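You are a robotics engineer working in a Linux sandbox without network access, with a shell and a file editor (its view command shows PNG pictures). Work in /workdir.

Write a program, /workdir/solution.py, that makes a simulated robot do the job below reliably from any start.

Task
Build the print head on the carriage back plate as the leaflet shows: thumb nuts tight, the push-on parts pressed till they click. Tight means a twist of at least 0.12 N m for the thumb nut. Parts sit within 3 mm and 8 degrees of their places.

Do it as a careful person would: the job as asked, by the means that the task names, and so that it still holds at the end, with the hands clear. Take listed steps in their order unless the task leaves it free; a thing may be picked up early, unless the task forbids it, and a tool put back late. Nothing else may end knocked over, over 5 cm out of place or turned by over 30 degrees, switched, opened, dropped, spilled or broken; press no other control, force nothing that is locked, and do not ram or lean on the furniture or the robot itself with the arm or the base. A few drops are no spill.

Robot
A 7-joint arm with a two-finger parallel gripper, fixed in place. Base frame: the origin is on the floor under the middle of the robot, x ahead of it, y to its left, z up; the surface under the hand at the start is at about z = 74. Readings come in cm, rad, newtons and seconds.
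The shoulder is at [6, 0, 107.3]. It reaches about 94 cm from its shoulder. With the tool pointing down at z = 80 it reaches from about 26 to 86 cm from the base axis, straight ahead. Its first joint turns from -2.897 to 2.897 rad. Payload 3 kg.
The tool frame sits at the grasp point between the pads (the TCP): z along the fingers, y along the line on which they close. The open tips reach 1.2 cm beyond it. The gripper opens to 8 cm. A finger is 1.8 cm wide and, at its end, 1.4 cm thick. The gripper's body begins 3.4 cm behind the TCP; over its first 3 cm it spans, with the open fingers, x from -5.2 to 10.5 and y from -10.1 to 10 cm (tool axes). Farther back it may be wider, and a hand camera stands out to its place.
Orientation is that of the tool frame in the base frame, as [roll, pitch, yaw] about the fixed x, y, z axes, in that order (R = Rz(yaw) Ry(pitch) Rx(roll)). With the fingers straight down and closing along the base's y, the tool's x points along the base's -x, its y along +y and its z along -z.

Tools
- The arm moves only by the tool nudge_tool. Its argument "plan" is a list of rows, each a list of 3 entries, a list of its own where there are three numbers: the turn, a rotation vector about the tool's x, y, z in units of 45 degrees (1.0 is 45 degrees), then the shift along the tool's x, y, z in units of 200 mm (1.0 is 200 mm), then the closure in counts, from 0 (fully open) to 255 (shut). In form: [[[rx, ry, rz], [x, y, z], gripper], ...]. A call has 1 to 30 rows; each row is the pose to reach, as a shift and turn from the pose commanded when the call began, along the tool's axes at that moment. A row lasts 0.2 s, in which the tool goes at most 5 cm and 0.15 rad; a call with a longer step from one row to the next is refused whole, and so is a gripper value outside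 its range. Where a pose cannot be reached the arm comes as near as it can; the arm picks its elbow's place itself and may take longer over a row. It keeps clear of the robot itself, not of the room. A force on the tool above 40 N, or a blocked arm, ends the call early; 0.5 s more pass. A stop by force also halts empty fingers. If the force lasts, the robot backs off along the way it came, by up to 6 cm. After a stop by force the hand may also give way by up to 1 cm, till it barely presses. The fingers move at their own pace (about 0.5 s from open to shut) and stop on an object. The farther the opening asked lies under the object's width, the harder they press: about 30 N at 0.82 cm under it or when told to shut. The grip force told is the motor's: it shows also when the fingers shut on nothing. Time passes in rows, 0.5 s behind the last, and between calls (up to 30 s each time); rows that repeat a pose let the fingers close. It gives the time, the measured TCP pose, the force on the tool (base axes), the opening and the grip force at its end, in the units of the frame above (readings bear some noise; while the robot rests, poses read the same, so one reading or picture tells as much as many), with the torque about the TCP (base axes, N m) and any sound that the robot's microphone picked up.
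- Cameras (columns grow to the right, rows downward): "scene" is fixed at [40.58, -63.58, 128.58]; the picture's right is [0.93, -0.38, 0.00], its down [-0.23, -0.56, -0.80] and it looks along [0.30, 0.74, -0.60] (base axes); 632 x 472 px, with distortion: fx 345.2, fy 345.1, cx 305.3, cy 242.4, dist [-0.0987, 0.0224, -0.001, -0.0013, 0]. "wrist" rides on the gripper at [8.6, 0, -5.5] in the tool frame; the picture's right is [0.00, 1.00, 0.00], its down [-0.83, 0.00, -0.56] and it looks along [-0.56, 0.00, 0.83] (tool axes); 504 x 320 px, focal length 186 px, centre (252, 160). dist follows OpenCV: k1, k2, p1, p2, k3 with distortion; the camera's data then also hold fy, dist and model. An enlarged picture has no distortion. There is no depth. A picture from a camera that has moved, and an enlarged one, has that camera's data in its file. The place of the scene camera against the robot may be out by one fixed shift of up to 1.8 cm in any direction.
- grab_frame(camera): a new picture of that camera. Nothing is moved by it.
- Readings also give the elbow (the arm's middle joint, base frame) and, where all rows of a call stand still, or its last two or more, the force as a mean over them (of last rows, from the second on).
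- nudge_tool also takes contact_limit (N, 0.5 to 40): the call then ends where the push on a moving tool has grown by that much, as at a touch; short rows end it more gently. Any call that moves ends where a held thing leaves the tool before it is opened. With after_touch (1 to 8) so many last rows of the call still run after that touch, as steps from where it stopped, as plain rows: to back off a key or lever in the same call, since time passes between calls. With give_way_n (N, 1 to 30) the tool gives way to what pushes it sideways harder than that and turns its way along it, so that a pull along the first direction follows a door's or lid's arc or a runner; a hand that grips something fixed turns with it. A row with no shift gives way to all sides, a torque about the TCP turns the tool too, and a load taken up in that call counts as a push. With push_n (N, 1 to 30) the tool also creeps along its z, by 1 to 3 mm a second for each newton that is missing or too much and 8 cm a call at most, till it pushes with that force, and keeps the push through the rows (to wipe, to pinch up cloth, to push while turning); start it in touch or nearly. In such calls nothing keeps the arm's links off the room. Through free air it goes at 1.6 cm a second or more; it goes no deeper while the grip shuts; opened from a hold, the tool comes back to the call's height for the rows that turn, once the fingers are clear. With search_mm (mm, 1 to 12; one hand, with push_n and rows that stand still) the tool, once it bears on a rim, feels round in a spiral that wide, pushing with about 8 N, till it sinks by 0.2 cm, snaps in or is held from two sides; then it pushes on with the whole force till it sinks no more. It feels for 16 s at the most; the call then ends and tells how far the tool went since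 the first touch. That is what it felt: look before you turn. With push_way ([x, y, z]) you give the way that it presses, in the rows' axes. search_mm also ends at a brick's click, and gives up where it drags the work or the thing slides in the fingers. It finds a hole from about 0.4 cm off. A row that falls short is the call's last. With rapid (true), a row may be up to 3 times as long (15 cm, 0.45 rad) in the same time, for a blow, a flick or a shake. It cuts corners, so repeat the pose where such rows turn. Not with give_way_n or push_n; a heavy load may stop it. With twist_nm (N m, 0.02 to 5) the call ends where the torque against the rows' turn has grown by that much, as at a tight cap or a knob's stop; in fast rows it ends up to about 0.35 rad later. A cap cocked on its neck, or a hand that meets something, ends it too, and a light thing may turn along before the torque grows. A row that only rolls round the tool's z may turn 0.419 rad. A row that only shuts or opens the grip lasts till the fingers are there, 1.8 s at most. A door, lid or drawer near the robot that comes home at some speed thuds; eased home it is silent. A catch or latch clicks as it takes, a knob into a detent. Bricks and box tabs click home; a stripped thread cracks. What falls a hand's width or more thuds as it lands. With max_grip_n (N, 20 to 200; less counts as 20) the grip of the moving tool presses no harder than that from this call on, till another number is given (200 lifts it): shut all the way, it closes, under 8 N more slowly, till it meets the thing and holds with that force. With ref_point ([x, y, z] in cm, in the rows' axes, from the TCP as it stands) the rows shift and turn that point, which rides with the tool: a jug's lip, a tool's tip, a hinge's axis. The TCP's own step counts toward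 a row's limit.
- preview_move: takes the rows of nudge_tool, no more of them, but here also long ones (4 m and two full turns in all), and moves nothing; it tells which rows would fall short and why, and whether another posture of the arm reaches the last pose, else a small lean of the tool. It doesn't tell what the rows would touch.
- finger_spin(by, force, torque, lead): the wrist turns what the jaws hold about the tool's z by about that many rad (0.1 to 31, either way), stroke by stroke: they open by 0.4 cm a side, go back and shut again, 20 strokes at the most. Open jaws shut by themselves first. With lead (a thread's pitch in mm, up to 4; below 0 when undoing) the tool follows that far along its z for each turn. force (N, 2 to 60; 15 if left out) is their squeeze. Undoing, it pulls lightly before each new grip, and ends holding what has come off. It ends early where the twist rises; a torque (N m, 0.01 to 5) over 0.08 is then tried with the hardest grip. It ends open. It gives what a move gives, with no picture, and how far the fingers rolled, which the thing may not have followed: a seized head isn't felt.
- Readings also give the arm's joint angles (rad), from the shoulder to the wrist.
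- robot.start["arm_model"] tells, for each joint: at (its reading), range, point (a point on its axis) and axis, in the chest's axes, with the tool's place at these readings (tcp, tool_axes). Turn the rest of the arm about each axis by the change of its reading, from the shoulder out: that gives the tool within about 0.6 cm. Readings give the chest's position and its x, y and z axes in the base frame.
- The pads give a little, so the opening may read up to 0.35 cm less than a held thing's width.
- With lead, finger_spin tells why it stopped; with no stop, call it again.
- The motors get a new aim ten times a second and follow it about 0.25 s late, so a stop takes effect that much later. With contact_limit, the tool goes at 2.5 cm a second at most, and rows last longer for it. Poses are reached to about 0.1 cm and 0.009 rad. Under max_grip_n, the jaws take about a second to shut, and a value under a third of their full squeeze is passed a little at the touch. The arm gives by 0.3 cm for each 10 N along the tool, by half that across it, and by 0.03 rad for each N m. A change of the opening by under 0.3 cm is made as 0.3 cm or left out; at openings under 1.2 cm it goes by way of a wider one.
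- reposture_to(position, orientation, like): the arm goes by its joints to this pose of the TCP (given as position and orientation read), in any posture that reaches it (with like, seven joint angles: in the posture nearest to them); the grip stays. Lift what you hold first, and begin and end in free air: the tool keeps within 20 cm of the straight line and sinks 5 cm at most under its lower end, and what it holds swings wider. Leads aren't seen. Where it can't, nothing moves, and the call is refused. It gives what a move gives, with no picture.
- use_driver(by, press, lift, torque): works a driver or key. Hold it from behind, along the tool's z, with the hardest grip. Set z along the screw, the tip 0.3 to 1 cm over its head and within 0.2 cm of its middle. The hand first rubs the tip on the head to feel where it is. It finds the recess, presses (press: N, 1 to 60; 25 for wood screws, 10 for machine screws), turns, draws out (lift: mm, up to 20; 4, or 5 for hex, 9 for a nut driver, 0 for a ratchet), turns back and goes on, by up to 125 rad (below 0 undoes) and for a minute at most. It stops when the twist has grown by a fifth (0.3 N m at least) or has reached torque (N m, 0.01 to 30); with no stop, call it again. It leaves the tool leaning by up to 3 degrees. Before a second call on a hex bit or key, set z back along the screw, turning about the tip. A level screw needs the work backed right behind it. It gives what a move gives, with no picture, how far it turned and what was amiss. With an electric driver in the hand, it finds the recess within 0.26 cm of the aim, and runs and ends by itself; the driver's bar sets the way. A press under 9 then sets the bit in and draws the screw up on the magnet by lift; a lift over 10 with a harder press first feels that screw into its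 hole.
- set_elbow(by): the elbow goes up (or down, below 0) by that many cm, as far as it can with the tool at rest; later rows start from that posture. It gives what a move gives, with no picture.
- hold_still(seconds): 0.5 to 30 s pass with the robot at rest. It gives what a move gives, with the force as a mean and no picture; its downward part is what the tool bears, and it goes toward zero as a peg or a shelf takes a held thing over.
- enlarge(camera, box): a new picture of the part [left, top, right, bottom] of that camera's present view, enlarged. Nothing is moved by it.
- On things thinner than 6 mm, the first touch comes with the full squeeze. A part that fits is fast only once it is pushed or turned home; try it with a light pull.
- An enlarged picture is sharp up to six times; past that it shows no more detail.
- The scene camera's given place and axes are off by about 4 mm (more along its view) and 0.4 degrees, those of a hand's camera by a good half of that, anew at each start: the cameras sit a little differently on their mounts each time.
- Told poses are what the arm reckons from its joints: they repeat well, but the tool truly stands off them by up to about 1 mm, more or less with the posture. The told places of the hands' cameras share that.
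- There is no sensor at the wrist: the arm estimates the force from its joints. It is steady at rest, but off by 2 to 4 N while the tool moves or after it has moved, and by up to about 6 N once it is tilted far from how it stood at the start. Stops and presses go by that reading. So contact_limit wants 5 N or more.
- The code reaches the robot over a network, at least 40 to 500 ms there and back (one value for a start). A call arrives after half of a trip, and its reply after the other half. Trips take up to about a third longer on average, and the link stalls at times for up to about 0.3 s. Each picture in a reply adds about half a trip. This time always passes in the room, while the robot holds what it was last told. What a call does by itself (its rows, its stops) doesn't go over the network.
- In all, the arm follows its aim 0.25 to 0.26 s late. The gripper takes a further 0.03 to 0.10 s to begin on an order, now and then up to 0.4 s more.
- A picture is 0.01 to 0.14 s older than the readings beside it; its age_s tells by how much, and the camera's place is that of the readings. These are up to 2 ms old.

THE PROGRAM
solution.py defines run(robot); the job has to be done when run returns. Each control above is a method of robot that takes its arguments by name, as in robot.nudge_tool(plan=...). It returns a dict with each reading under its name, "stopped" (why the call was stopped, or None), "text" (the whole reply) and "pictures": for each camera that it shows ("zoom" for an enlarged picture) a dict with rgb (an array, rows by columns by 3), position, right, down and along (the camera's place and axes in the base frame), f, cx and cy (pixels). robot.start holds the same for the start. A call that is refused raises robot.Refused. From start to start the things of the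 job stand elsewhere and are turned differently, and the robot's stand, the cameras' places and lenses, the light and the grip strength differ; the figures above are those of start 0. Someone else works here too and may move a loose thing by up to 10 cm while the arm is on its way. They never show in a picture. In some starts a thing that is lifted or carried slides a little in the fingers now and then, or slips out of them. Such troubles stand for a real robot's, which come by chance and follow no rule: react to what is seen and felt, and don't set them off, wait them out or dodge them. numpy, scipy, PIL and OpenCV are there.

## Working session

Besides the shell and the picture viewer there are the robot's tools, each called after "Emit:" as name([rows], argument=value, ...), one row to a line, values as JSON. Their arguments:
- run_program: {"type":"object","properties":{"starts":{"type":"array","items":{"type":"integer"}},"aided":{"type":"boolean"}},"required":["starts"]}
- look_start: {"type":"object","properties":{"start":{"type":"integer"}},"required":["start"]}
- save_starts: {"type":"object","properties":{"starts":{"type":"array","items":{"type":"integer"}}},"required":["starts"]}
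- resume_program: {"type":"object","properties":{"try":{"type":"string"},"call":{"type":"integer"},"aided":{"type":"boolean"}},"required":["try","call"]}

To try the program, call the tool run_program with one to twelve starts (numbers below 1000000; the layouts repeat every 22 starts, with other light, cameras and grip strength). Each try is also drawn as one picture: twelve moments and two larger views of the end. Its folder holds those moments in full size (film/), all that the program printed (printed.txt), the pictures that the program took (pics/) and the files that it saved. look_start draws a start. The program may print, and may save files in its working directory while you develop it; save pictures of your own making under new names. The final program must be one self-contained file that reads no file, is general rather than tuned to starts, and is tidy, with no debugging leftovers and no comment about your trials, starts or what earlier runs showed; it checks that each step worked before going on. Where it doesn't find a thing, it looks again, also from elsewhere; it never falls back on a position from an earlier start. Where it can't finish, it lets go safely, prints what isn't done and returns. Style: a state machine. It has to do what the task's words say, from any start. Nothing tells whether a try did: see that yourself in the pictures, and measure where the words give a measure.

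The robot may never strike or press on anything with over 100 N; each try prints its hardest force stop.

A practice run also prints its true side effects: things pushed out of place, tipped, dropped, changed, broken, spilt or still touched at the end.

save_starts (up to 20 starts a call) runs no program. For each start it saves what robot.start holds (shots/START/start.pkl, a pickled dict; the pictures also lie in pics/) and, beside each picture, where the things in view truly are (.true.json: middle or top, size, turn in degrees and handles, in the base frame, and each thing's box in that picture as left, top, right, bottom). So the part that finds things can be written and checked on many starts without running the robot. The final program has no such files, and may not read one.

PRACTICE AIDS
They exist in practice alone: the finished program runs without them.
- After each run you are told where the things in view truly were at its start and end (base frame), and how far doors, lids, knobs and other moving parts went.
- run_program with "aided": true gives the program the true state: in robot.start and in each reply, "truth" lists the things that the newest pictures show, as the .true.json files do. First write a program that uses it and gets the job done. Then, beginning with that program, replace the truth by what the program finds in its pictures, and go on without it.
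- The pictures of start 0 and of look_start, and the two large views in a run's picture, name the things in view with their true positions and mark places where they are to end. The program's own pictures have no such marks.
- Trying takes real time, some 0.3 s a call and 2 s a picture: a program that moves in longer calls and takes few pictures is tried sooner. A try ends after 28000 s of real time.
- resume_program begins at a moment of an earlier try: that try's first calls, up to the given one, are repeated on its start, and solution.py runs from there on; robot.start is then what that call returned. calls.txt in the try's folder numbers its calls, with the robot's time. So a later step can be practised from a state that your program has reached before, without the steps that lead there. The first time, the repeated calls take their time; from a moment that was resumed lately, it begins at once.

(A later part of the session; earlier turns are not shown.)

```bash
cd /workdir && cat src/h_job*
```

```text
# ----------------------------------------------------------------------------------------------
# The job, as a state machine: each state is a method that returns the next state
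# ----------------------------------------------------------------------------------------------

SURVEY_HEIGHT = 25.0
SURVEY_SPOTS = [(x, y) for row, y in enumerate((-20, -2, 16)) for x in (-23, 0, 23)[:: 1 - 2 * (row % 2)]]
OUTER_SPOTS = [(42, 12), (42, -10), (30, -34), (10, -34), (-10, -34), (-30, -34), (-42, -10), (-42, 12)]
LOOK_GAP = 2.3
OVER_PINS = 0.35
MOST_TRIES = 14
DITHERS = ((0, 0), (0, 0), (0.1, 0), (-0.1, 0), (0, 0.08), (0, -0.08))  # added to the aim after each miss of the pins
SEAT_TOLERANCE = 0.17
CLICK_FORCES = (23, 30)

# How far a fit may stray from what is expected: the shift along x, y and z and the turn about them
IN_HOLDER = (0.12, 0.12, 0.03, 0.001, 0.001, 0.008)
IN_FINGERS = (0.3, 0.08, 0.2, 0.005, 0.05, 0.01)
ON_SEAT = (0.03, 0.03, 0.3, 0.02, 0.02, 0.03)

PITCH = 0.08
THREAD = 0.48  # how far a nut has to be screwed down
STROKE_LIMIT = 2.55
STROKE_OPENING = 2.6
TIGHT = 0.22  # N m
NUT_GRIP = 30  # N; the pads then slip on the nut before its thread comes to harm


class Job:
    def __init__(self, robot):
        self.arm = Arm(robot)
        self.eye = Eye(robot, self.arm)
        self.steps = leaflet()
        self.bench = None
        self.step = None
        self.plan = None
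        self.hold = None  # the pose of the held part in the tool's frame
        self.angle = 0.0  # by how much that part is to be turned on its seat
        self.goal = None  # the pose of the tool once that part is home
        self.misses = 0
        self.fast = False  # whether that part has clicked home or resists the twist
        self.left = 0.0  # how far the nut has still to go down
        self.hints = []  # doubtful sightings of parts
        self.places = None  # where a missing part is still to be looked for
        self.tumbled = {CLAMP}  # the kinds of parts that may lie other than upright
        self.early = []  # parts to be moved into the open before the print head is in the way

    def run(self, state=None):
        state = state or self.find_jig
        while state is not None:
            try:
                state = state()
            except self.arm.robot.Refused as refusal:
                state = None if state in (self.let_go, self.finish) else self.give_up(f"a move was refused ({refusal})")
        self.report()

    # ---- moving and looking ----

    def travel(self, target, opening=None):
        """Rises, passes over everything and sinks to the target; tells whether it arrived."""
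        arm = self.arm
        load = None if self.hold is None else apply(self.hold, self.plan.thing.kind.shape.points)
        height = Room(self.bench).travel_height(arm.aim, target, max(arm.opening, opening or 0), load)
        up, over = (shift(z=max(height - end[2, 3], 0)) @ end for end in (arm.aim, target))
        return (
            (up[2, 3] < arm.aim[2, 3] + 0.1 or arm.move(up))
            and arm.move(over, opening)
            and (over[2, 3] < target[2, 3] + 0.01 or arm.move(target))
        )

    @property
    def holding(self):
        return self.arm.opening > 0.5

    def block(self, picture, thing):
        """Tells the picture what may hide the thing in it."""
        back = inverse(picture.camera)
        near = [other for other in self.bench.things if norm(other.middle - thing.middle) < other.kind.radius + thing.kind.radius + 4]
        picture.blockers = [(other.kind.shape, back @ other.frame) for other in near if other is not thing]
        picture.blockers.append((finger_shape(self.arm.opening), back @ picture.tool))
        if self.hold is not None and thing is not self.plan.thing:
            picture.blockers.append((self.plan.thing.kind.shape, back @ picture.tool @ self.hold))

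    def picture_of(self, thing, margin, also=np.zeros((0, 3))):
        picture = self.eye.on(np.vstack([thing.corners, also]), margin)
        self.block(picture, thing)
        return picture

    def view(self, spot, heading=None):
        """Goes to where the camera looks down on the spot, and takes a picture."""
        room = Room(self.bench)
        azimuth = polar(spot)[1]
        for lean in np.radians((0, 7, 14, 21, 28)):
            for way in (azimuth,) if heading is None else (heading, azimuth):
                tool = tool_pose((0, 0, 0), way, lean)
                ahead = SURVEY_HEIGHT * math.tan(0.27 + lean) * direction(way)
                tool[:3, 3] = spot - ahead + Z * SURVEY_HEIGHT - (tool @ self.eye.mount)[:3, 3]
                if in_reach(tool) and room.for_hand(tool, FULL_OPENING) > 1 and self.travel(tool, FULL_OPENING):
                    return self.eye.enlarged((252, 88), 1.8)
        return None

    def scan(self, spot, heading=None):
        """Looks at the bench round the spot and brings the list of loose parts up to date."""
        bench = self.bench
        picture = self.view(spot, heading)
        if picture is None:
            return None
        for thing in list(bench.loose):
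            if picture.inside(picture.project(thing.corners), 4).all():
                self.block(picture, thing)
                fit = fit_pose([picture], thing.kind.shape, thing.frame, LYING, (4, 3, 2, 2))
                if fit.share < 0.45 and fit.counts[0] > 30:
                    note("gone", thing.kind.name, thing.middle, fit.share)
                    bench.loose.remove(thing)
                    self.tumbled.add(thing.kind)
        picture.blockers = []
        found, hints = detect(picture, bench.things, self.tumbled)
        note("scan", spot, [(t.kind.name, t.middle.round(1).tolist(), round(t.share, 2)) for t in found], [(t.kind.name, t.middle[:2].round().tolist(), round(t.share, 2)) for t in hints if t.share > 0.4], pictures=[(picture, found)])
        for thing in found:
            bench.add(thing)
        self.hints += hints
        bench.record(picture)
        return picture

    def find_base(self, picture, kind):
        """Finds a mounted part in the picture, and moves the print head along with it."""
        base = next(thing for thing in self.bench.mounted if thing.kind is kind)
        self.block(picture, base)
        fit = search(picture, kind.shape, [base.frame], 0.24, 0.04, IN_HOLDER)
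        note("base", kind.name, fit.share, fit.counts, twist_between(base.frame, fit.frame), pictures=[(picture, [Thing(kind, fit.frame)])])
        if fit.share > 0.55 and fit.counts[0] >= 25:
            self.bench.follow(base, fit.frame)

    def look_at_held(self, points=np.zeros((0, 3))):
        """Finds how the part sits in the fingers; gives the picture, which also shows the points, if that worked."""
        thing = self.plan.thing
        thing.frame = self.arm.tool @ self.hold
        back = inverse(self.eye.mount)
        for margin, reach, angles in ((0.5, 0.4, (0,)), (1.2, 1.0, np.arange(-0.7, 0.75, 0.1))):
            picture = self.picture_of(thing, margin, points)
            offsets = lattice(0.06, (reach, 0, reach))
            starts = []
            for hold in (turn(Y, angle) @ self.hold for angle in angles):
                scores = picture.match(thing.kind.shape, back @ hold, offsets @ back[:3, :3].T, 0.05)
                scores -= 0.05 * np.linalg.norm(offsets, axis=1)
                starts.append((scores.max(), shift(*offsets[scores.argmax()]) @ hold))
            start = max(starts, key=lambda start: start[0])[1]
            fit = fit_edges([(picture, thing.kind.shape)], lambda state: [back @ nudged(start, state)], IN_FINGERS, reaches=(8, 6, 4, 3, 2, 2))
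            hold = nudged(start, fit.state)
            note("held", fit.share, twist_between(self.hold, hold), fit.spread[[0, 2, 4]], pictures=[(picture, [Thing(thing.kind, picture.tool @ hold)])])
            if fit.share > 0.55:
                self.hold = hold
                return picture
        return None

    # ---- states: getting to know the bench ----

    def find_jig(self):
        """Calibrates the camera, and looks for the back plate from where the hand is and then all round."""
        arm, eye = self.arm, self.eye
        arm.grip(FULL_OPENING)
        calibrated = eye.calibrate()
        start = polar(arm.tool[:3, 3])[1]
        azimuths = sorted(np.arange(-1.8, 2.5, 0.6), key=lambda azimuth: abs(azimuth - start - 0.1))
        for azimuth in (None, *azimuths):
            if azimuth is not None:
                arm.move(tool_pose(from_polar(48, azimuth, TABLE + 26), azimuth))
                calibrated = calibrated or eye.calibrate()
            for guess in jig_guesses(eye.wide()) if calibrated else ():
                picture = eye.on(apply(guess, JIG_SHAPE.corners), 2)
                halves = [[guess @ turn(Z, half + angle) @ shift(y=-0.5) for angle in (-0.05, 0, 0.05)] for half in (0, math.pi)]
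                fits = [search(picture, JIG_SHAPE, frames, 1.5, 0.25, (1, 1, 0.3, 0.002, 0.002, 0.2)) for frames in halves]
                fit = max(fits, key=lambda fit: fit.share)
                note("jig guess", [fit.share for fit in fits], fit.frame[:3, 3], yaw_of(fit.frame))
                if fit.share > 0.6:
                    self.bench = Bench(fit.frame)
                    return self.measure_jig
        return self.give_up("the back plate was not found")

    def measure_jig(self):
        """Finds the studs exactly, from close by and from three sides."""
        holder = self.bench.holder
        pictures = []
        for angle in (-1.3, 0.2, 1.7):
            if self.travel(tool_pose(holder.frame[:3, 3] + Z * 11, polar(holder.middle)[1] + angle)):
                pictures.append(self.eye.on(apply(holder.frame, JIG_SHAPE.corners), 0.4))
        fit = self.eye.refine(pictures, JIG_SHAPE, holder.frame)
        note("jig", fit.frame[:3, 3], yaw_of(fit.frame), fit.shares, fit.state[:6], fit.state[6:], self.eye.mount[:3, 3], self.arm.reply["grasp_force"])
        if fit.share <= 0.6:
            return self.give_up("the back plate could not be made out")
        self.bench = Bench(pose(fit.frame[:3, 3], Z * yaw_of(fit.frame)))
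        return self.survey

    def survey(self):
        bench = self.bench
        frame = bench.holder.frame
        pictures = [self.scan(apply(frame, (*spot, 0)), yaw_of(frame) + math.pi / 2) for spot in SURVEY_SPOTS]
        for picture in filter(None, pictures):
            bench.record(picture)
        return self.follow_hints

    def missing(self, kind):
        return sum(step.kind is kind and step.thing is None for step in self.steps) > sum(thing.kind is kind for thing in self.bench.loose)

    def follow_hints(self):
        """Looks straight at the doubtful sightings of parts that are still missing."""
        for hint in sorted(self.hints, key=lambda hint: -hint.share)[:40]:
            if hint.share > 0.4 and self.missing(hint.kind):
                self.scan(hint.middle * (1, 1, 0) + Z * TABLE, polar(hint.middle)[1] + 0.3)
        self.early = hemmed_in(self.bench, self.steps)
        note("survey", len(self.bench.loose), "missing", [k.name for k in KINDS if self.missing(k)], "early", [t.kind.name for t in self.early])
        return self.choose

    def look_again(self):
        """Looks for the part that is missing, first where it is likeliest to be."""
        kind, frame = self.step.kind, self.bench.holder.frame
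        if self.places is None:
            self.places = [hint.middle * (1, 1, 0) + Z * TABLE for hint in self.hints if hint.kind is kind][-4:]
            self.places += [apply(frame, (*spot, 0)) for spot in SURVEY_SPOTS + OUTER_SPOTS]
        if not self.places:
            return self.give_up(f"no {kind.name} was found")
        spot = self.places.pop(0)
        self.tumbled.add(kind)
        self.scan(spot, polar(spot)[1] + 0.6)
        return self.choose

    def look_round(self, place, kind):
        """Looks for a part that has left its place, till one of its kind turns up."""
        known = list(self.bench.loose)
        middle = place * (1, 1, 0) + Z * TABLE
        for offset in (0, -9, 9):
            self.scan(middle + offset * direction(polar(place)[1]))
            if any(thing.kind is kind and thing not in known for thing in self.bench.loose):
                break
        return self.choose

    # ---- states: taking a part ----

    def choose(self):
        """Picks the next step of the leaflet, a part for it and the way to take that part."""
        bench = self.bench
        checkpoint(self)
        self.step = step = next((step for step in self.steps if step.thing is None), None)
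        if step is None:
            return self.finish
        self.early = [thing for thing in self.early if thing in bench.loose]
        while self.early:
            self.plan = plan_for(self.early[:1], None, bench)
            if self.plan:
                return self.approach
            self.early.pop(0)
        things = [thing for thing in bench.loose if thing.kind is step.kind]
        if not things:
            return self.look_again
        self.places = None
        step.tries += 1
        if step.tries > MOST_TRIES:
            return self.give_up(f"the {step.kind.name} could not be fitted")
        self.plan = plan_for(things, bench.seat_of(step), bench)
        return self.approach if self.plan else self.give_up(f"the hand does not get at the {step.kind.name}")

    def approach(self):
        """Hovers over the part and finds it exactly."""
        plan, thing, kind = self.plan, self.plan.thing, self.plan.thing.kind
        note("approach", thing.kind.name, thing.middle, "seat" if plan.to_seat else "right" if plan.turn_up else "shift" if plan.drag is None else "drag", thing.frame[2, :3], plan.grasp.heading, plan.grasp.lean, plan.grasp.skew, plan.grasp.room)
        if not self.travel(shift(z=HOVER) @ plan.grasp.tool, plan.grasp.opening):
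            return self.back_off
        picture = self.picture_of(thing, max(5.5 - kind.radius, 1.5))
        angles = (0, -0.08, 0.08) if kind.period or not thing.upright else (0,)
        frames = [nudged(thing.frame, np.array([0, 0, 0, 0, 0, angle])) for angle in angles]
        fit = search(picture, kind.shape, frames, 0.8, 0.08, (0.5, 0.5, 0.04, 0.005, 0.005, 0.2))
        note("close look", fit.share, twist_between(thing.frame, fit.frame), pictures=[(picture, [Thing(thing.kind, fit.frame)])])
        if fit.share < 0.75 or kind in self.tumbled:
            other = identify(picture, kind, picture.project(apply(fit.frame, kind.patch)), kind.rests)
            change = twist_between(fit.frame, other.frame)
            same = norm(other.middle - apply(fit.frame, kind.middle)) < 0.2 and abs(other.frame[2, 2] - fit.frame[2, 2]) < 0.1
            if other.share > max(fit.share + (0.04 if kind in self.tumbled and not same else 0.1), 0.6):
                note("lies otherwise", other.share, change, pictures=[(picture, [other])])
                thing.frame = other.frame
                return self.choose
< truncated lines 282-284 >
...urn self.look_round(thing.middle, kind)
        tool = level_change(thing.frame, fit.frame) @ plan.grasp.tool
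        thing.frame = fit.frame
        self.plan = replace(plan, grasp=replace(plan.grasp, tool=tool))
        if not self.arm.move(shift(z=HOVER - 1) @ tool) or self.arm.descend(np.linspace(0, HOVER - 1, 7)[1:], 12):
            return self.back_off
        return self.take if plan.drag is None else self.drag

    def drag(self):
        arm, plan = self.arm, self.plan
        arm.follow([shift(*done * plan.drag) @ arm.aim for done in np.linspace(0, 1, 17)[1:]], contact_limit=14)
        note("dragged", twist_between(plan.grasp.tool, arm.tool), extra(arm.reply))
        arm.move(shift(*-0.8 * unit(plan.drag)) @ arm.aim)
        arm.rise(HOVER)
        self.bench.loose.remove(plan.thing)
        self.tumbled.add(plan.thing.kind)
        return self.look_round(plan.thing.middle + DRAG * unit(plan.drag), plan.thing.kind)

    def take(self):
        arm, plan = self.arm, self.plan
        arm.grip(0)
        note("gripped", arm.opening, arm.reply["grasp_force"], twist_between(plan.grasp.tool, arm.tool))
        if not -0.5 < arm.opening - plan.grasp.grip.width < 0.25 + 2 * abs(plan.grasp.skew):
            arm.grip(plan.grasp.opening)
            return self.back_off
        self.hold = inverse(arm.tool) @ plan.grasp.tool @ plan.hold
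        self.hold[1, 3] = plan.hold[1, 3]
        self.bench.loose.remove(plan.thing)
        self.early = [thing for thing in self.early if thing is not plan.thing]
        self.misses, self.fast = 0, False
        return self.carry if plan.to_seat else self.set_down

    def back_off(self):
        """The empty hand met something or missed its part: it rises, and the place is looked at anew."""
        note("back off", self.arm.opening, twist_between(self.plan.grasp.tool, self.arm.tool), extra(self.arm.reply))
        self.bench.failed.append(self.plan.grasp.tool)
        self.arm.rise(HOVER)
        self.scan(self.plan.thing.middle * (1, 1, 0) + Z * TABLE)
        self.early = self.early[1:]
        return self.choose

    def lost(self):
        """The part has left the fingers."""
        place, self.hold = self.arm.tool[:3, 3], None
        note("LOST", self.plan.thing.kind.name, place, "rel", apply(inverse(self.bench.holder.frame), place), "from", self.plan.grasp.tool[:3, 3], extra(self.arm.reply))
        self.tumbled.add(self.plan.thing.kind)
        self.arm.rise(HOVER)
        return self.look_round(place, self.plan.thing.kind)

    def set_down(self):
        """Puts the held part on a free spot, from where it can be taken in a better way."""
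        arm, plan, kind = self.arm, self.plan, self.plan.thing.kind
        seat = self.bench.seat_of(next(step for step in self.steps if step.kind is kind))
        tool = setting_down(plan, self.hold, seat, self.bench)
        if tool is None:
            return self.give_up(f"there is no room for the {kind.name}")
        arrived = self.travel(shift(z=1.8) @ tool)
        if not self.holding:
            return self.lost
        if not arrived:
            return self.give_up("the arm was blocked")
        if self.look_at_held() is None:
            self.tumbled.add(kind)
        gap = gaps_below(arm.aim, self.hold, plan).min()
        touched = arm.descend([*np.linspace(0, gap - 0.3, 5)[1:], *(gap + np.arange(-0.2, 0.25, 0.1))], 6)
        note("set down", tool[:3, 3], touched, gap, arm.tool[2, 3] - tool[2, 3], arm.reply["ft_force"], (arm.tool @ self.hold)[2, :3])
        arm.grip(plan.grasp.opening)
        plan.thing.frame = settled(kind, arm.tool @ self.hold)
        self.bench.add(plan.thing)
        self.hold = None
        arm.rise(HOVER)
        return self.choose

    # ---- states: fitting a part ----

    def tool_on_seat(self):
        return self.bench.seat_of(self.step) @ turn(Z, self.angle) @ inverse(self.hold)

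    @property
    def height(self):
        """How far the held part is above its seat."""
        return self.arm.tool[2, 3] - self.goal[2, 3]

    def carry(self):
        step = self.step
        seating = best_seating(step.kind, self.bench.seat_of(step), self.hold, self.plan.grasp.grip.width, Room(self.bench))
        if seating is None:
            return self.set_down
        self.angle = seating[1]
        arrived = self.travel(shift(z=step.entry + LOOK_GAP) @ self.tool_on_seat())
        if not self.holding:
            return self.lost
        return self.align if arrived else self.set_down

    def align(self):
        """Finds the held part and the pins in one picture, and brings the one just over the other."""
        arm, step = self.arm, self.step
        pins = [(*pin, step.seat[2] + step.entry - depth) for pin in step.pins for depth in (0, 1)]
        picture = self.look_at_held(apply(self.bench.back.frame, pins))
        if picture is None or self.hold[2, 2] > -0.985 or self.hold[2, 3] > self.plan.hold[2, 3] + 0.4:
            return self.set_down
        self.find_base(picture, step.base)
        self.goal = self.tool_on_seat() @ shift(*DITHERS[self.misses])
        if Room(self.bench).for_hand(self.goal, self.plan.grasp.grip.width) < -0.2:
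            note("no room", Room(self.bench).for_hand(self.goal, self.plan.grasp.grip.width))
            return self.set_down
        arm.move(shift(z=step.entry + OVER_PINS) @ self.goal)
        note("over", twist_between(shift(z=step.entry + OVER_PINS) @ self.goal, arm.tool))
        return self.insert if self.holding else self.lost

    def lower(self, aside=(0, 0)):
        """Goes down to the seat or till something bears, slowly at the pins' tips and at the end."""
        heights = np.arange(self.height - 0.1, -0.3, -0.1)
        slow = (heights > self.step.entry - 0.5) | (heights < 0.3) | (np.arange(len(heights)) % 4 == 0)
        if len(heights):
            self.arm.descend(self.height - heights[slow], 10, aside)
        self.fast |= self.arm.clicked
        note("lower", self.height, "of", self.step.entry, twist_between(self.goal, self.arm.tool), self.arm.reply["ft_force"], extra(self.arm.reply))

    def insert(self):
        """Lowers the part onto its pins."""
        arm, step = self.arm, self.step
        self.lower(0.6 * (self.goal - arm.tool)[:2, 3])
        if self.holding and self.height > step.entry - 0.25:
            self.fast = arm.press(12, rows=3)
            note("nudge", self.height, twist_between(self.goal, arm.tool), arm.reply["ft_force"], extra(arm.reply))
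            if self.holding and self.height > step.entry - 0.25:
                return self.lift_off
            self.lower()
        if not self.holding:
            return self.lost
        return self.start_nut if step.kind is NUT else self.press if step.clicks else self.release

    def lift_off(self):
        """The part bears on the tips of its pins: it is lifted for a new look, and in the end taken anew."""
        self.misses += 1
        self.arm.rise(self.step.entry + LOOK_GAP - self.height)
        if not self.holding:
            return self.lost
        return self.align if self.misses < len(DITHERS) else self.set_down

    def press(self):
        """Presses the held part harder and harder till it clicks."""
        arm = self.arm
        for force in CLICK_FORCES:
            if not self.fast:
                self.fast = arm.press(force)
                note("press", force, self.height, twist_between(self.goal, arm.tool), arm.reply["ft_force"], extra(arm.reply))
        return self.release

    def release(self):
        self.arm.grip(self.plan.grasp.grip.width + 0.5)
        self.hold, self.misses = None, 0
        self.arm.rise(self.step.entry + 2.5 - self.height)
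        return self.verify

    def push(self):
        """Presses on the top of the part with the fingertips."""
        arm, step = self.arm, self.step
        top = apply(self.bench.seat_of(step), (0, 0, step.kind.top))
        tool = tool_pose(top + Z * 1.2, polar(top)[1] + ROLL_MIDDLE + wrist_roll(self.goal))
        arm.move(shift(z=step.entry + 0.5) @ tool, step.push_opening)
        arm.descend(np.linspace(0, step.entry + 0.7, 16)[1:], 8)
        self.fast |= arm.clicked
        note("push touch", twist_between(tool, arm.tool), extra(arm.reply))
        for force in CLICK_FORCES if step.clicks else (14,):
            if not self.fast:
                self.fast = arm.press(force)
                note("push", force, twist_between(tool, arm.tool), arm.reply["ft_force"], extra(arm.reply))
        arm.move(shift(z=step.entry + 2.5) @ tool)
        arm.grip(self.plan.grasp.opening)
        return self.verify

    def free_rolls(self):
        """The rolls of the wrist at which the open fingers round the nut keep clear of the plate's pins."""
        seat = self.bench.seat_of(self.step)
        x, y, _ = self.step.seat
        pin = min(CLAMP_PINS + DUCT_PINS, key=lambda pin: math.dist(pin, (x, y)))
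        to_pin = yaw_of(seat) + math.atan2(pin[1] - y, pin[0] - x) - polar(seat[:3, 3])[1] - ROLL_MIDDLE
        return [roll for roll in np.arange(-STROKE_LIMIT, STROKE_LIMIT + 0.01, 0.05) if abs(wrap(roll - to_pin, math.pi)) < 1.0]

    def start_nut(self):
        """Turns the nut onto its thread before it is let go."""
        arm = self.arm
        axis = apply(arm.aim @ self.hold, (0, 0, 0))
        roll, rolls = wrist_roll(arm.aim), self.free_rolls()
        end = max([rolls[0]] + [other for other in rolls if other < roll - 1.5])
        turns = np.linspace(0, end - roll, math.ceil(abs(end - roll) / 0.14) + 1)[1:]
        arm.follow([pose(axis, Z * angle) @ shift(*-axis) @ arm.aim for angle in turns], max_grip_n=NUT_GRIP)
        self.left = THREAD - (roll - end) * PITCH / FULL_TURN
        self.hold, self.misses = None, 0
        note("started", self.left, arm.opening, arm.reply["ft_force"], extra(arm.reply))
        return self.screw

    def screw(self):
        """Turns the nut stroke by stroke till it resists twice running."""
        arm, seat = self.arm, self.bench.seat_of(self.step)
        middle = polar(seat[:3, 3])[1] + ROLL_MIDDLE
        last, *_, first = self.free_rolls()

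        def at(roll, tips):
            return tool_pose(seat[:3, 3] + Z * (tips + 1.2), middle + roll)

        def sweep(start, end, tips):
            return [at(roll, tips) for roll in np.linspace(start, end, math.ceil(abs(end - start) / 0.41) + 1)[1:]]

        stops = 0
        while stops < 2 and self.left > -0.7 * THREAD and not SKIP_NUTS:
            tips = NUT.grips[0].point[2] + max(self.left, 0)
            roll = wrist_roll(arm.aim)
            back = [arm.aim, *path(arm.aim, at(roll, 1.5)), *sweep(roll, first, 1.5)]
            arm.follow(back, [STROKE_OPENING] * len(back))
            stroke = [at(first, tips)] * 3 + sweep(first, last, tips)
            arm.follow(stroke, [STROKE_OPENING] * 2 + [0] * (len(stroke) - 2), twist_nm=0.32 if self.left > 0.05 else TIGHT, max_grip_n=NUT_GRIP)
            rolled = first - wrist_roll(arm.tool)
            self.left -= rolled * PITCH / FULL_TURN
            stops = stops + 1 if arm.stopped and (stops == 0 or rolled < 2) else int(arm.stopped)
            note("stroke", self.left, rolled, stops, arm.opening, arm.reply["ft_force"], arm.reply["wrist_torque"], extra(arm.reply))
            if abs(arm.opening - 1.9) > 0.3:
                break
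        self.fast = stops >= 2 or SKIP_NUTS
        arm.grip(STROKE_OPENING)
        arm.rise(3.2)
        return self.verify

    def above_seat(self, thing):
        """How far the part is above its seat, or None if it is not seen on its pins."""
        step = self.step
        picture = self.picture_of(thing, 0.8, thing.corners + Z * min(step.entry, 2.7))
        self.find_base(picture, step.base)
        self.block(picture, thing)
        frames = [shift(z=height) @ thing.frame for height in np.arange(-0.1, step.entry + 0.1, 0.1)]
        fit = search(picture, step.kind.shape, frames, 0.1, 0.05, ON_SEAT)
        note("CHECK", step.kind.name, fit.share, fit.counts, twist_between(thing.frame, fit.frame), pictures=[(picture, [Thing(step.kind, fit.frame)])])
        if step.kind is PLATE and fit.share > 0.55:
            self.bench.follow(thing, fit.frame)
        return fit.frame[2, 3] - thing.frame[2, 3] if fit.share > 0.55 else None

    def verify(self):
        """Looks whether the part is on its seat, and goes on with it if it is not or if it is not fast."""
        step, bench = self.step, self.bench
        thing = Thing(step.kind, bench.seat_of(step))
        bench.mounted.append(thing)
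        height = self.above_seat(thing)
        if height is None and self.travel(tool_pose(thing.middle + Z * 8, polar(thing.middle)[1] - 0.5), FULL_OPENING):
            height = self.above_seat(thing)
        seated = height is not None and (height < SEAT_TOLERANCE or (SKIP_NUTS and step.kind is NUT))
        done = self.fast if step.clicks else seated and (self.fast or step.kind is not NUT)
        self.misses += 1
        if not done and (height is None or self.misses <= 3):
            bench.mounted.remove(thing)
            self.left, self.fast = height, False
            return self.lost if height is None else self.screw if step.kind is NUT else self.push
        step.thing, step.sure = thing, done
        following = self.steps[(self.steps.index(step) + 1) % len(self.steps)]
        return self.measure_head if following.kind in (PLATE, HOT_END) else self.choose

    def measure_head(self):
        """Finds how the print head lies in its holder, from above its middle."""
        kind = PLATE if self.step.kind is NUT else BACK
        frame = self.bench.back.frame
        if self.travel(tool_pose(apply(frame, (0, 2.5, 11)), yaw_of(frame) + math.pi / 2), FULL_OPENING):
            self.find_base(self.eye.on(apply(frame, [(*stud, z) for stud in STUDS for z in (2, 5)]), 1.5), kind)
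        return self.choose

    # ---- states: the end ----

    def give_up(self, reason):
        print("Stopping:", reason)
        return self.let_go

    def let_go(self):
        """Lowers whatever the hand holds till it rests on something, and opens."""
        arm = self.arm
        if self.hold is not None and self.holding:
            for _ in range(6):
                if arm.descend(np.arange(1, 11) * 0.4, 6):
                    break
        arm.grip(min(arm.opening + 0.6, FULL_OPENING))
        return self.finish

    def finish(self):
        self.arm.rise(max(TABLE + 20 - self.arm.tool[2, 3], 0))
        return None

    def report(self):
        absent = [step.kind.name for step in self.steps if step.thing is None]
        doubtful = [step.kind.name for step in self.steps if step.thing is not None and not step.sure]
        if absent:
            print("Not fitted:", ", ".join(absent))
        if doubtful:
            print("Fitted, but not found to be home and fast:", ", ".join(doubtful))
        if not absent and not doubtful:
            print("The print head is built.")


def run(robot):
    Job(robot).run()
```

```bash
cd /workdir && cat src/f_arm.py && sed -n 278,288p src/h_job.py && cat dev/m_note.py
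```

```text
# ----------------------------------------------------------------------------------------------
# The arm and its hand camera
# ----------------------------------------------------------------------------------------------

SHOULDER = np.array([6.0, 0.0, 107.3])
DOWN = turn(Y, math.pi)
FULL_OPENING = 8.0
ROLL_MIDDLE = 0.785
LONGEST_STRETCH = 70.3
GIVE = 0.03  # cm for each N along the fingers
FIRM_GRIP = 100  # N; more than the fingers have, but they close slowly under any limit


def tool_pose(position, heading, lean=0.0):
    """Fingers down, the camera looking along the heading; a lean above zero lowers the camera's side."""
    return pose(position, Z * heading) @ turn(Y, -lean) @ DOWN


def polar(position):
    x, y = position[:2] - SHOULDER[:2]
    return np.array([math.hypot(x, y), math.atan2(y, x), position[2]])


def from_polar(radius, azimuth, z):
    return np.array([SHOULDER[0] + radius * math.cos(azimuth), radius * math.sin(azimuth), z])


def wrist_roll(tool):
    """How far the last joint stands from the middle of its range."""
    return wrap(math.atan2(-tool[0, 1], tool[1, 1]) - polar(tool[:3, 3])[1] - ROLL_MIDDLE)


def stretch(tool):
    """How far the upper arm and the forearm have to span."""
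    wrist = tool[:3, 3] - 20.7 * tool[:3, 2] - SHOULDER
    along = wrist @ tool[:3, 2]
    return math.hypot(along, norm(wrist - along * tool[:3, 2]) - 8.8)


def in_reach(tool):
    """Whether the arm gets there with some travel left in its joints."""
    radius, azimuth, _ = polar(tool[:3, 3])
    outward = math.atan2(tool[:2, 2] @ (math.cos(azimuth), math.sin(azimuth)), -tool[2, 2])
    return 22 < stretch(tool) < LONGEST_STRETCH and abs(wrist_roll(tool)) < 2.55 and outward < max(0.05, 0.0127 * radius - 0.36)


def path(start, end, step=4.0, turn_step=0.13):
    """Poses that lead round the shoulder from start to end, within the arm's reach and the last joint's range."""
    first, last = polar(start[:3, 3]), polar(end[:3, 3])
    swing = wrist_roll(end) + last[1] - wrist_roll(start) - first[1]
    rest = rotvec_of(turn(Z, -swing) @ end @ inverse(start))
    length = norm((last - first) * (1, max(first[0], last[0]), 1))
    count = max(1, math.ceil(length / step), math.ceil((abs(swing) + norm(rest)) / turn_step))
    longest = max(LONGEST_STRETCH, stretch(start), stretch(end))
    poses = []
    for done in np.arange(1, count + 1) / count:
        tool = turn(Z, done * swing) @ pose(rotvec=done * rest) @ start
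        radius, azimuth, z = first + done * (last - first)
        tool[:3, 3] = from_polar(radius, azimuth, z)
        tool[:3, 3] = from_polar(radius - max(stretch(tool) - longest, 0), azimuth, z)
        poses.append(tool)
    return poses


class Arm:
    """Moves to poses of the base frame. The robot takes steps from its commanded pose, which aim keeps track of."""

    def __init__(self, robot):
        self.robot = robot
        self.asked_opening = FULL_OPENING
        self._read(robot.start)
        self.aim = self.tool

    def _read(self, reply):
        self.reply = reply
        self.tool = pose(reply["position"], Rotation.from_euler("xyz", reply["orientation"]).as_rotvec())
        self.opening = reply["gripper_width"]
        self.stopped = bool(reply["stopped"])
        self.clicked = any(sound in str(reply.get("heard")) for sound in ("snap", "click"))

    def follow(self, poses, openings=None, **options):
        """Runs one row for each pose; tells whether it got through all of them."""
        openings = openings or [self.asked_opening] * len(poses)
        steps = [inverse(self.aim) @ frame for frame in poses]
        rows = [
            [(rotvec_of(step) / (math.pi / 4)).tolist(), (step[:3, 3] / 20).tolist(), closure_for(opening)]
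            for step, opening in zip(steps, openings)
        ]
        self._read(self.robot.nudge_tool(plan=rows, **options))
        self.asked_opening = openings[-1]
        self.aim = self.tool if self.stopped else poses[-1]
        return not self.stopped

    def move(self, target, opening=None):
        """Goes through free air; tells whether it arrived."""
        poses = path(self.aim, target)
        for first in range(0, len(poses), 22):
            some = poses[first : first + 22]
            self.follow(some, None if opening is None else [opening] * len(some))
            error = twist_between(some[-1], self.tool)
            if self.stopped or norm(error[:3]) > 0.6 or norm(error[3:]) > 0.05:
                self.aim = self.tool
                return False
        self.aim = nudged(self.aim, error * np.where(np.abs(error) > 0.15, 1, 0.3))
        return True

    def rise(self, height, opening=None):
        return self.move(shift(z=height) @ self.aim, opening)

    def descend(self, drops, limit, aside=(0, 0)):
        """Goes straight down, a row for each of the drops, till it touches; tells whether it did."""
        start = shift(*aside) @ self.aim
        if not self.follow([shift(z=-drop) @ start for drop in drops], contact_limit=limit):
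            self.aim = shift(z=self.tool[2, 3] - start[2, 3]) @ start
        return self.stopped

    def press(self, force, rows=5):
        """Pushes down with a force and eases off again; tells whether something clicked."""
        start = self.aim
        self.follow([start] * rows, push_n=force)
        clicked, reached = self.clicked, shift(z=self.tool[2, 3] - start[2, 3]) @ start
        self.aim = shift(z=-GIVE * max(self.reply["ft_force"][2], 0)) @ reached
        self.follow([reached])
        return clicked or self.clicked

    def grip(self, opening, force=FIRM_GRIP):
        for _ in range(3):
            if self.follow([self.aim], [opening], max_grip_n=force):
                break


def closure_for(opening):
    return int(np.clip(round(255 * (1 - opening / FULL_OPENING)), 0, 255))


class Eye:
    def __init__(self, robot, arm):
        self.robot = robot
        self.arm = arm
        self.whole = robot.start["pictures"]["wrist"]
        self.told_mount = inverse(arm.tool) @ camera_pose(self.whole)
        self.mount = self.told_mount

    def _picture(self, data):
        fingers = (finger_shape(self.arm.opening), inverse(self.mount))
        return Picture(data, self.arm.tool, self.mount, [fingers])

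    def wide(self):
        return self._picture(self.robot.grab_frame(camera="wrist")["pictures"]["wrist"])

    def enlarged(self, centre, zoom):
        size = np.array(self.whole["rgb"].shape[1::-1])
        half = size / 2 / np.clip(zoom, 1.01, 6)
        centre = np.clip(centre, half + 0.01, size - half - 0.01)
        box = np.concatenate([centre - half, centre + half]).tolist()
        return self._picture(self.robot.enlarge(camera="wrist", box=box)["pictures"]["zoom"])

    def on(self, points, margin=0.4):
        """A picture that just holds the points, with a margin in cm."""
        whole = Picture(self.whole, self.arm.tool, self.mount)
        pixels = whole.project(points) + 0.5
        border = margin * whole.focal / norm(np.mean(points, axis=0) - whole.camera[:3, 3])
        low, high = pixels.min(axis=0) - border, pixels.max(axis=0) + border
        return self.enlarged((low + high) / 2, (whole.size / (high - low)).min())

    def calibrate(self):
        """Finds where the camera truly sits from how it sees the fingers; tells whether that worked."""
        fingers = finger_shape(FULL_OPENING)
        tips = [apply(self.arm.tool, fingers.points[fingers.points[:, 1] * side > 0]) for side in SIDES]
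        sights = [(self.on(points, 0.8), fingers) for points in tips]
        for picture, _ in sights:
            picture.blockers = []

        def frames_of(state):
            return [inverse(nudged(self.told_mount, state))] * len(sights)

        offsets = lattice(0.08, (0.96, 0.96, 0.96))
        turned = -offsets @ self.told_mount[:3, :3]
        scores = sum(picture.match(fingers, inverse(self.told_mount), turned, 0.05) for picture, _ in sights)
        fit = fit_edges(sights, frames_of, [0.3] * 3 + [0.003] * 3, (*offsets[scores.argmax()], 0, 0, 0), (7, 5, 3, 2, 2))
        self.mount = nudged(self.told_mount, fit.state)
        return fit.share > 0.68

    def refine(self, pictures, shape, frame):
        """Fits a thing and the camera's place on the hand together to pictures from several sides."""

        def frames_of(state):
            return [inverse(picture.tool @ nudged(self.mount, state[6:])) @ nudged(frame, state[:6]) for picture in pictures]

        spreads = (1, 1, 0.3, 0.002, 0.002, 0.2, 0.01, 0.01, 0.01, 0.002, 0.002, 0.002)
        fit = fit_edges([(picture, shape) for picture in pictures], frames_of, spreads, reaches=(10, 8, 6, 4, 3, 2, 2))
        fit.frame = nudged(frame, fit.state[:6])
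        if fit.share > 0.6:
            self.mount = nudged(self.mount, fit.state[6:])
        return fit
            if other.share > max(fit.share + (0.04 if kind in self.tumbled and not same else 0.1), 0.6):
                note("lies otherwise", other.share, change, pictures=[(picture, [other])])
                thing.frame = other.frame
                return self.choose
        if fit.share < 0.58:
            self.bench.loose.remove(thing)
            return self.look_round(thing.middle, kind)
        tool = level_change(thing.frame, fit.frame) @ plan.grasp.tool
        thing.frame = fit.frame
        self.plan = replace(plan, grasp=replace(plan.grasp, tool=tool))
        if not self.arm.move(shift(z=HOVER - 1) @ tool) or self.arm.descend(np.linspace(0, HOVER - 1, 7)[1:], 12):
import pickle as _pk, time as _tm, traceback as _tb, os as _os
SKIP_NUTS=False
RESUME=None
_N=[0]; _T0=_tm.time(); _JOB=[None]; _CALLS=[0]
def _fmt(v):
    if isinstance(v,(float,np.floating)): return f'{v:.2f}'
    if isinstance(v,(np.ndarray,list,tuple)):
        try: return '['+' '.join((f'{x:.3f}' if len(v)==6 and i>2 else f'{x:.2f}').replace('0.','.') if abs(x)<1 else f'{x:.2f}' for i,x in enumerate(np.ravel(v)))+']'
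        except Exception: return str(v)
    return str(v)
def extra(r):
    std={'stopped','text','time_s','position','orientation','ft_force','wrist_torque','gripper_width','grasp_force','joint angles','elbow','chest position','chest axes','pictures','truth','joints allow a turn about the tool\'s z of','mean force'}
    d={k:v for k,v in r.items() if k not in std and not k.startswith('stopped')}
    return (str(d) if d else '')+' '+(str(r['stopped']).replace('stopped in ','').replace('the force on the tool changed by as much as was asked','touch').split('; the commanded')[0][:90] if r['stopped'] else '')
_LOG=open('log.txt','w')
def note(*a,pictures=()):
    tag=''
    for p,things in pictures:
        im=cv2.resize((255*(p.rgb[...,::-1]/255.)**0.8).astype('uint8'),None,fx=1,fy=1); keep=p.blockers
        for t in things:
            T=inverse(p.camera)@t.frame
            pts,px,n=p.visible_edges(t.kind.shape,T)
            if not len(pts): continue
            off,w=p.nearest_edges(px,n,2)
            for q,o,ww in zip(px,off,w): cv2.circle(im,tuple(int(round(v*16)) for v in q),10,(0,255,0) if (ww>0 and abs(o)<1.2) else (255,0,255),-1,cv2.LINE_AA,4)
        im=np.ascontiguousarray(im[::-1,::-1]); cv2.putText(im,f'{_N[0]} {a[0]}',(4,16),0,.5,(255,255,255)); cv2.imwrite(f'n{_N[0]:03d}.jpg',im)
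        _dump(dict(rgb=p.rgb,f=p.focal,cx=p.centre[0]+.5,cy=p.centre[1]+.5,tool=p.tool,camera=p.camera,things=[(t.kind.name,t.frame) for t in things],opening=_JOB[0].arm.opening,blockers=[(_names().get(id(s)),f) for s,f in keep]),f'n{_N[0]:03d}.pkl')
        tag+=f' #{_N[0]}'; _N[0]+=1
    _LOG.write(f"{_JOB[0].arm.reply['time_s']:.0f} "+' '.join(_fmt(v) for v in a)+tag+'\n'); _LOG.flush()
def _objects():
    o={}
    for k in (*KINDS,HOLDER,BACK):
        o['K'+k.name]=k; o['S'+k.name]=k.shape
        for i,g in enumerate(k.grips): o[f'G{i}{k.name}']=g
    return o
def _names(): return {id(v):k for k,v in _objects().items()}
def _dump(obj,path):
    names=_names()
    class P(_pk.Pickler):
        def persistent_id(s,o): return 'robot' if isinstance(o,_Spy) else names.get(id(o))
    with open(path,'wb') as f: P(f).dump(obj)
def _load(path,robot=None):
    objs={**_objects(),'robot':robot}
    class U(_pk.Unpickler):
        def persistent_load(s,k): return objs[k]
        def find_class(s,m,n): return globals()[n] if n in('Job','Arm','Eye','Bench','Thing','Step','Plan','Grasp','Picture','Shape','Grip') else super().find_class(m,n)
    return U(open(path,'rb')).load()
def _plain(o):
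    if isinstance(o,(Job,Arm,Eye,Bench,Thing,Step,Plan,Grasp)): return o
def checkpoint(job):
    import io,zlib,copyreg
    grid=job.bench.grid; job.bench.grid=None; names=_names()
    class P(_pk.Pickler):
        def persistent_id(s,o): return 'robot' if isinstance(o,_Spy) else ('C'+o.__name__ if o in _CLASSES else None) if isinstance(o,type) else names.get(id(o))
    b=io.BytesIO(); P(b).dump(job); job.bench.grid=grid
    open(f'state{_CALLS[0]}.z','wb').write(zlib.compress(b.getvalue(),1)); _LOG.write(f'-- call {_CALLS[0]} real {_tm.time()-_T0:.0f}\n')
_CLASSES=(Job,Arm,Eye,Bench,Thing,Step,Plan,Grasp)
def restore(path,robot=None):
    import io,zlib
    objs={**_objects(),'robot':robot,**{'C'+c.__name__:c for c in _CLASSES}}
    class U(_pk.Unpickler):
        def persistent_load(s,k): return objs[k]
    job=U(io.BytesIO(zlib.decompress(open(path,'rb').read()))).load()
    job.bench.grid=Bench(job.bench.holder.frame).grid
    for k,v in vars(Bench(job.bench.holder.frame)).items(): job.bench.__dict__.setdefault(k,v)
    return job
class _Spy:
    def __init__(s,r): s._r=r; s.start=r.start; s.Refused=r.Refused; s.f=open('replies.txt','w')
    def __getattr__(s,name):
        def call(**k):
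            _CALLS[0]+=1; r=getattr(s._r,name)(**k)
            if name not in('enlarge','grab_frame'): s.f.write(f"#{_CALLS[0]} {name} { {a:(b if a!='plan' else len(b)) for a,b in k.items()} }\n{r['text']}\n"); s.f.flush()
            for line in r['text'].split('\n'):
                if any(w in line for w in('sound','heard','thud','crack','left the')): _LOG.write(f"{r['time_s']:.0f} ! {line}\n")
            return r
        return call
def run(robot):
    spy=_Spy(robot)
    if RESUME:
        _CALLS[0]=RESUME[1]; j=restore(f'/workdir/runs/{RESUME[0]}/state{RESUME[1]}.z',spy)
        for k,v in vars(Job(spy) if 'pictures' in spy.start and 'wrist' in spy.start['pictures'] else Job.__new__(Job)).items(): j.__dict__.setdefault(k,v)
        for s,n in zip(j.steps,leaflet()): vars(s).update({k:v for k,v in vars(n).items() if k not in('thing','tries','sure')})
    else: j=Job(spy)
    _JOB[0]=j
    try: j.run(j.choose) if RESUME else j.run()
    except Exception: print(_tb.format_exc()[-900:])
    finally:
        if j.bench: 
            cv2.imwrite('map.png',cv2.applyColorMap((np.sqrt(j.bench.heights()/30)*255).astype('u1'),cv2.COLORMAP_TURBO)[::-1])
        print('done',sum(s.thing is not None for s in j.steps),'real',round(_tm.time()-_T0),'cpu',round(_tm.process_time()))
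```

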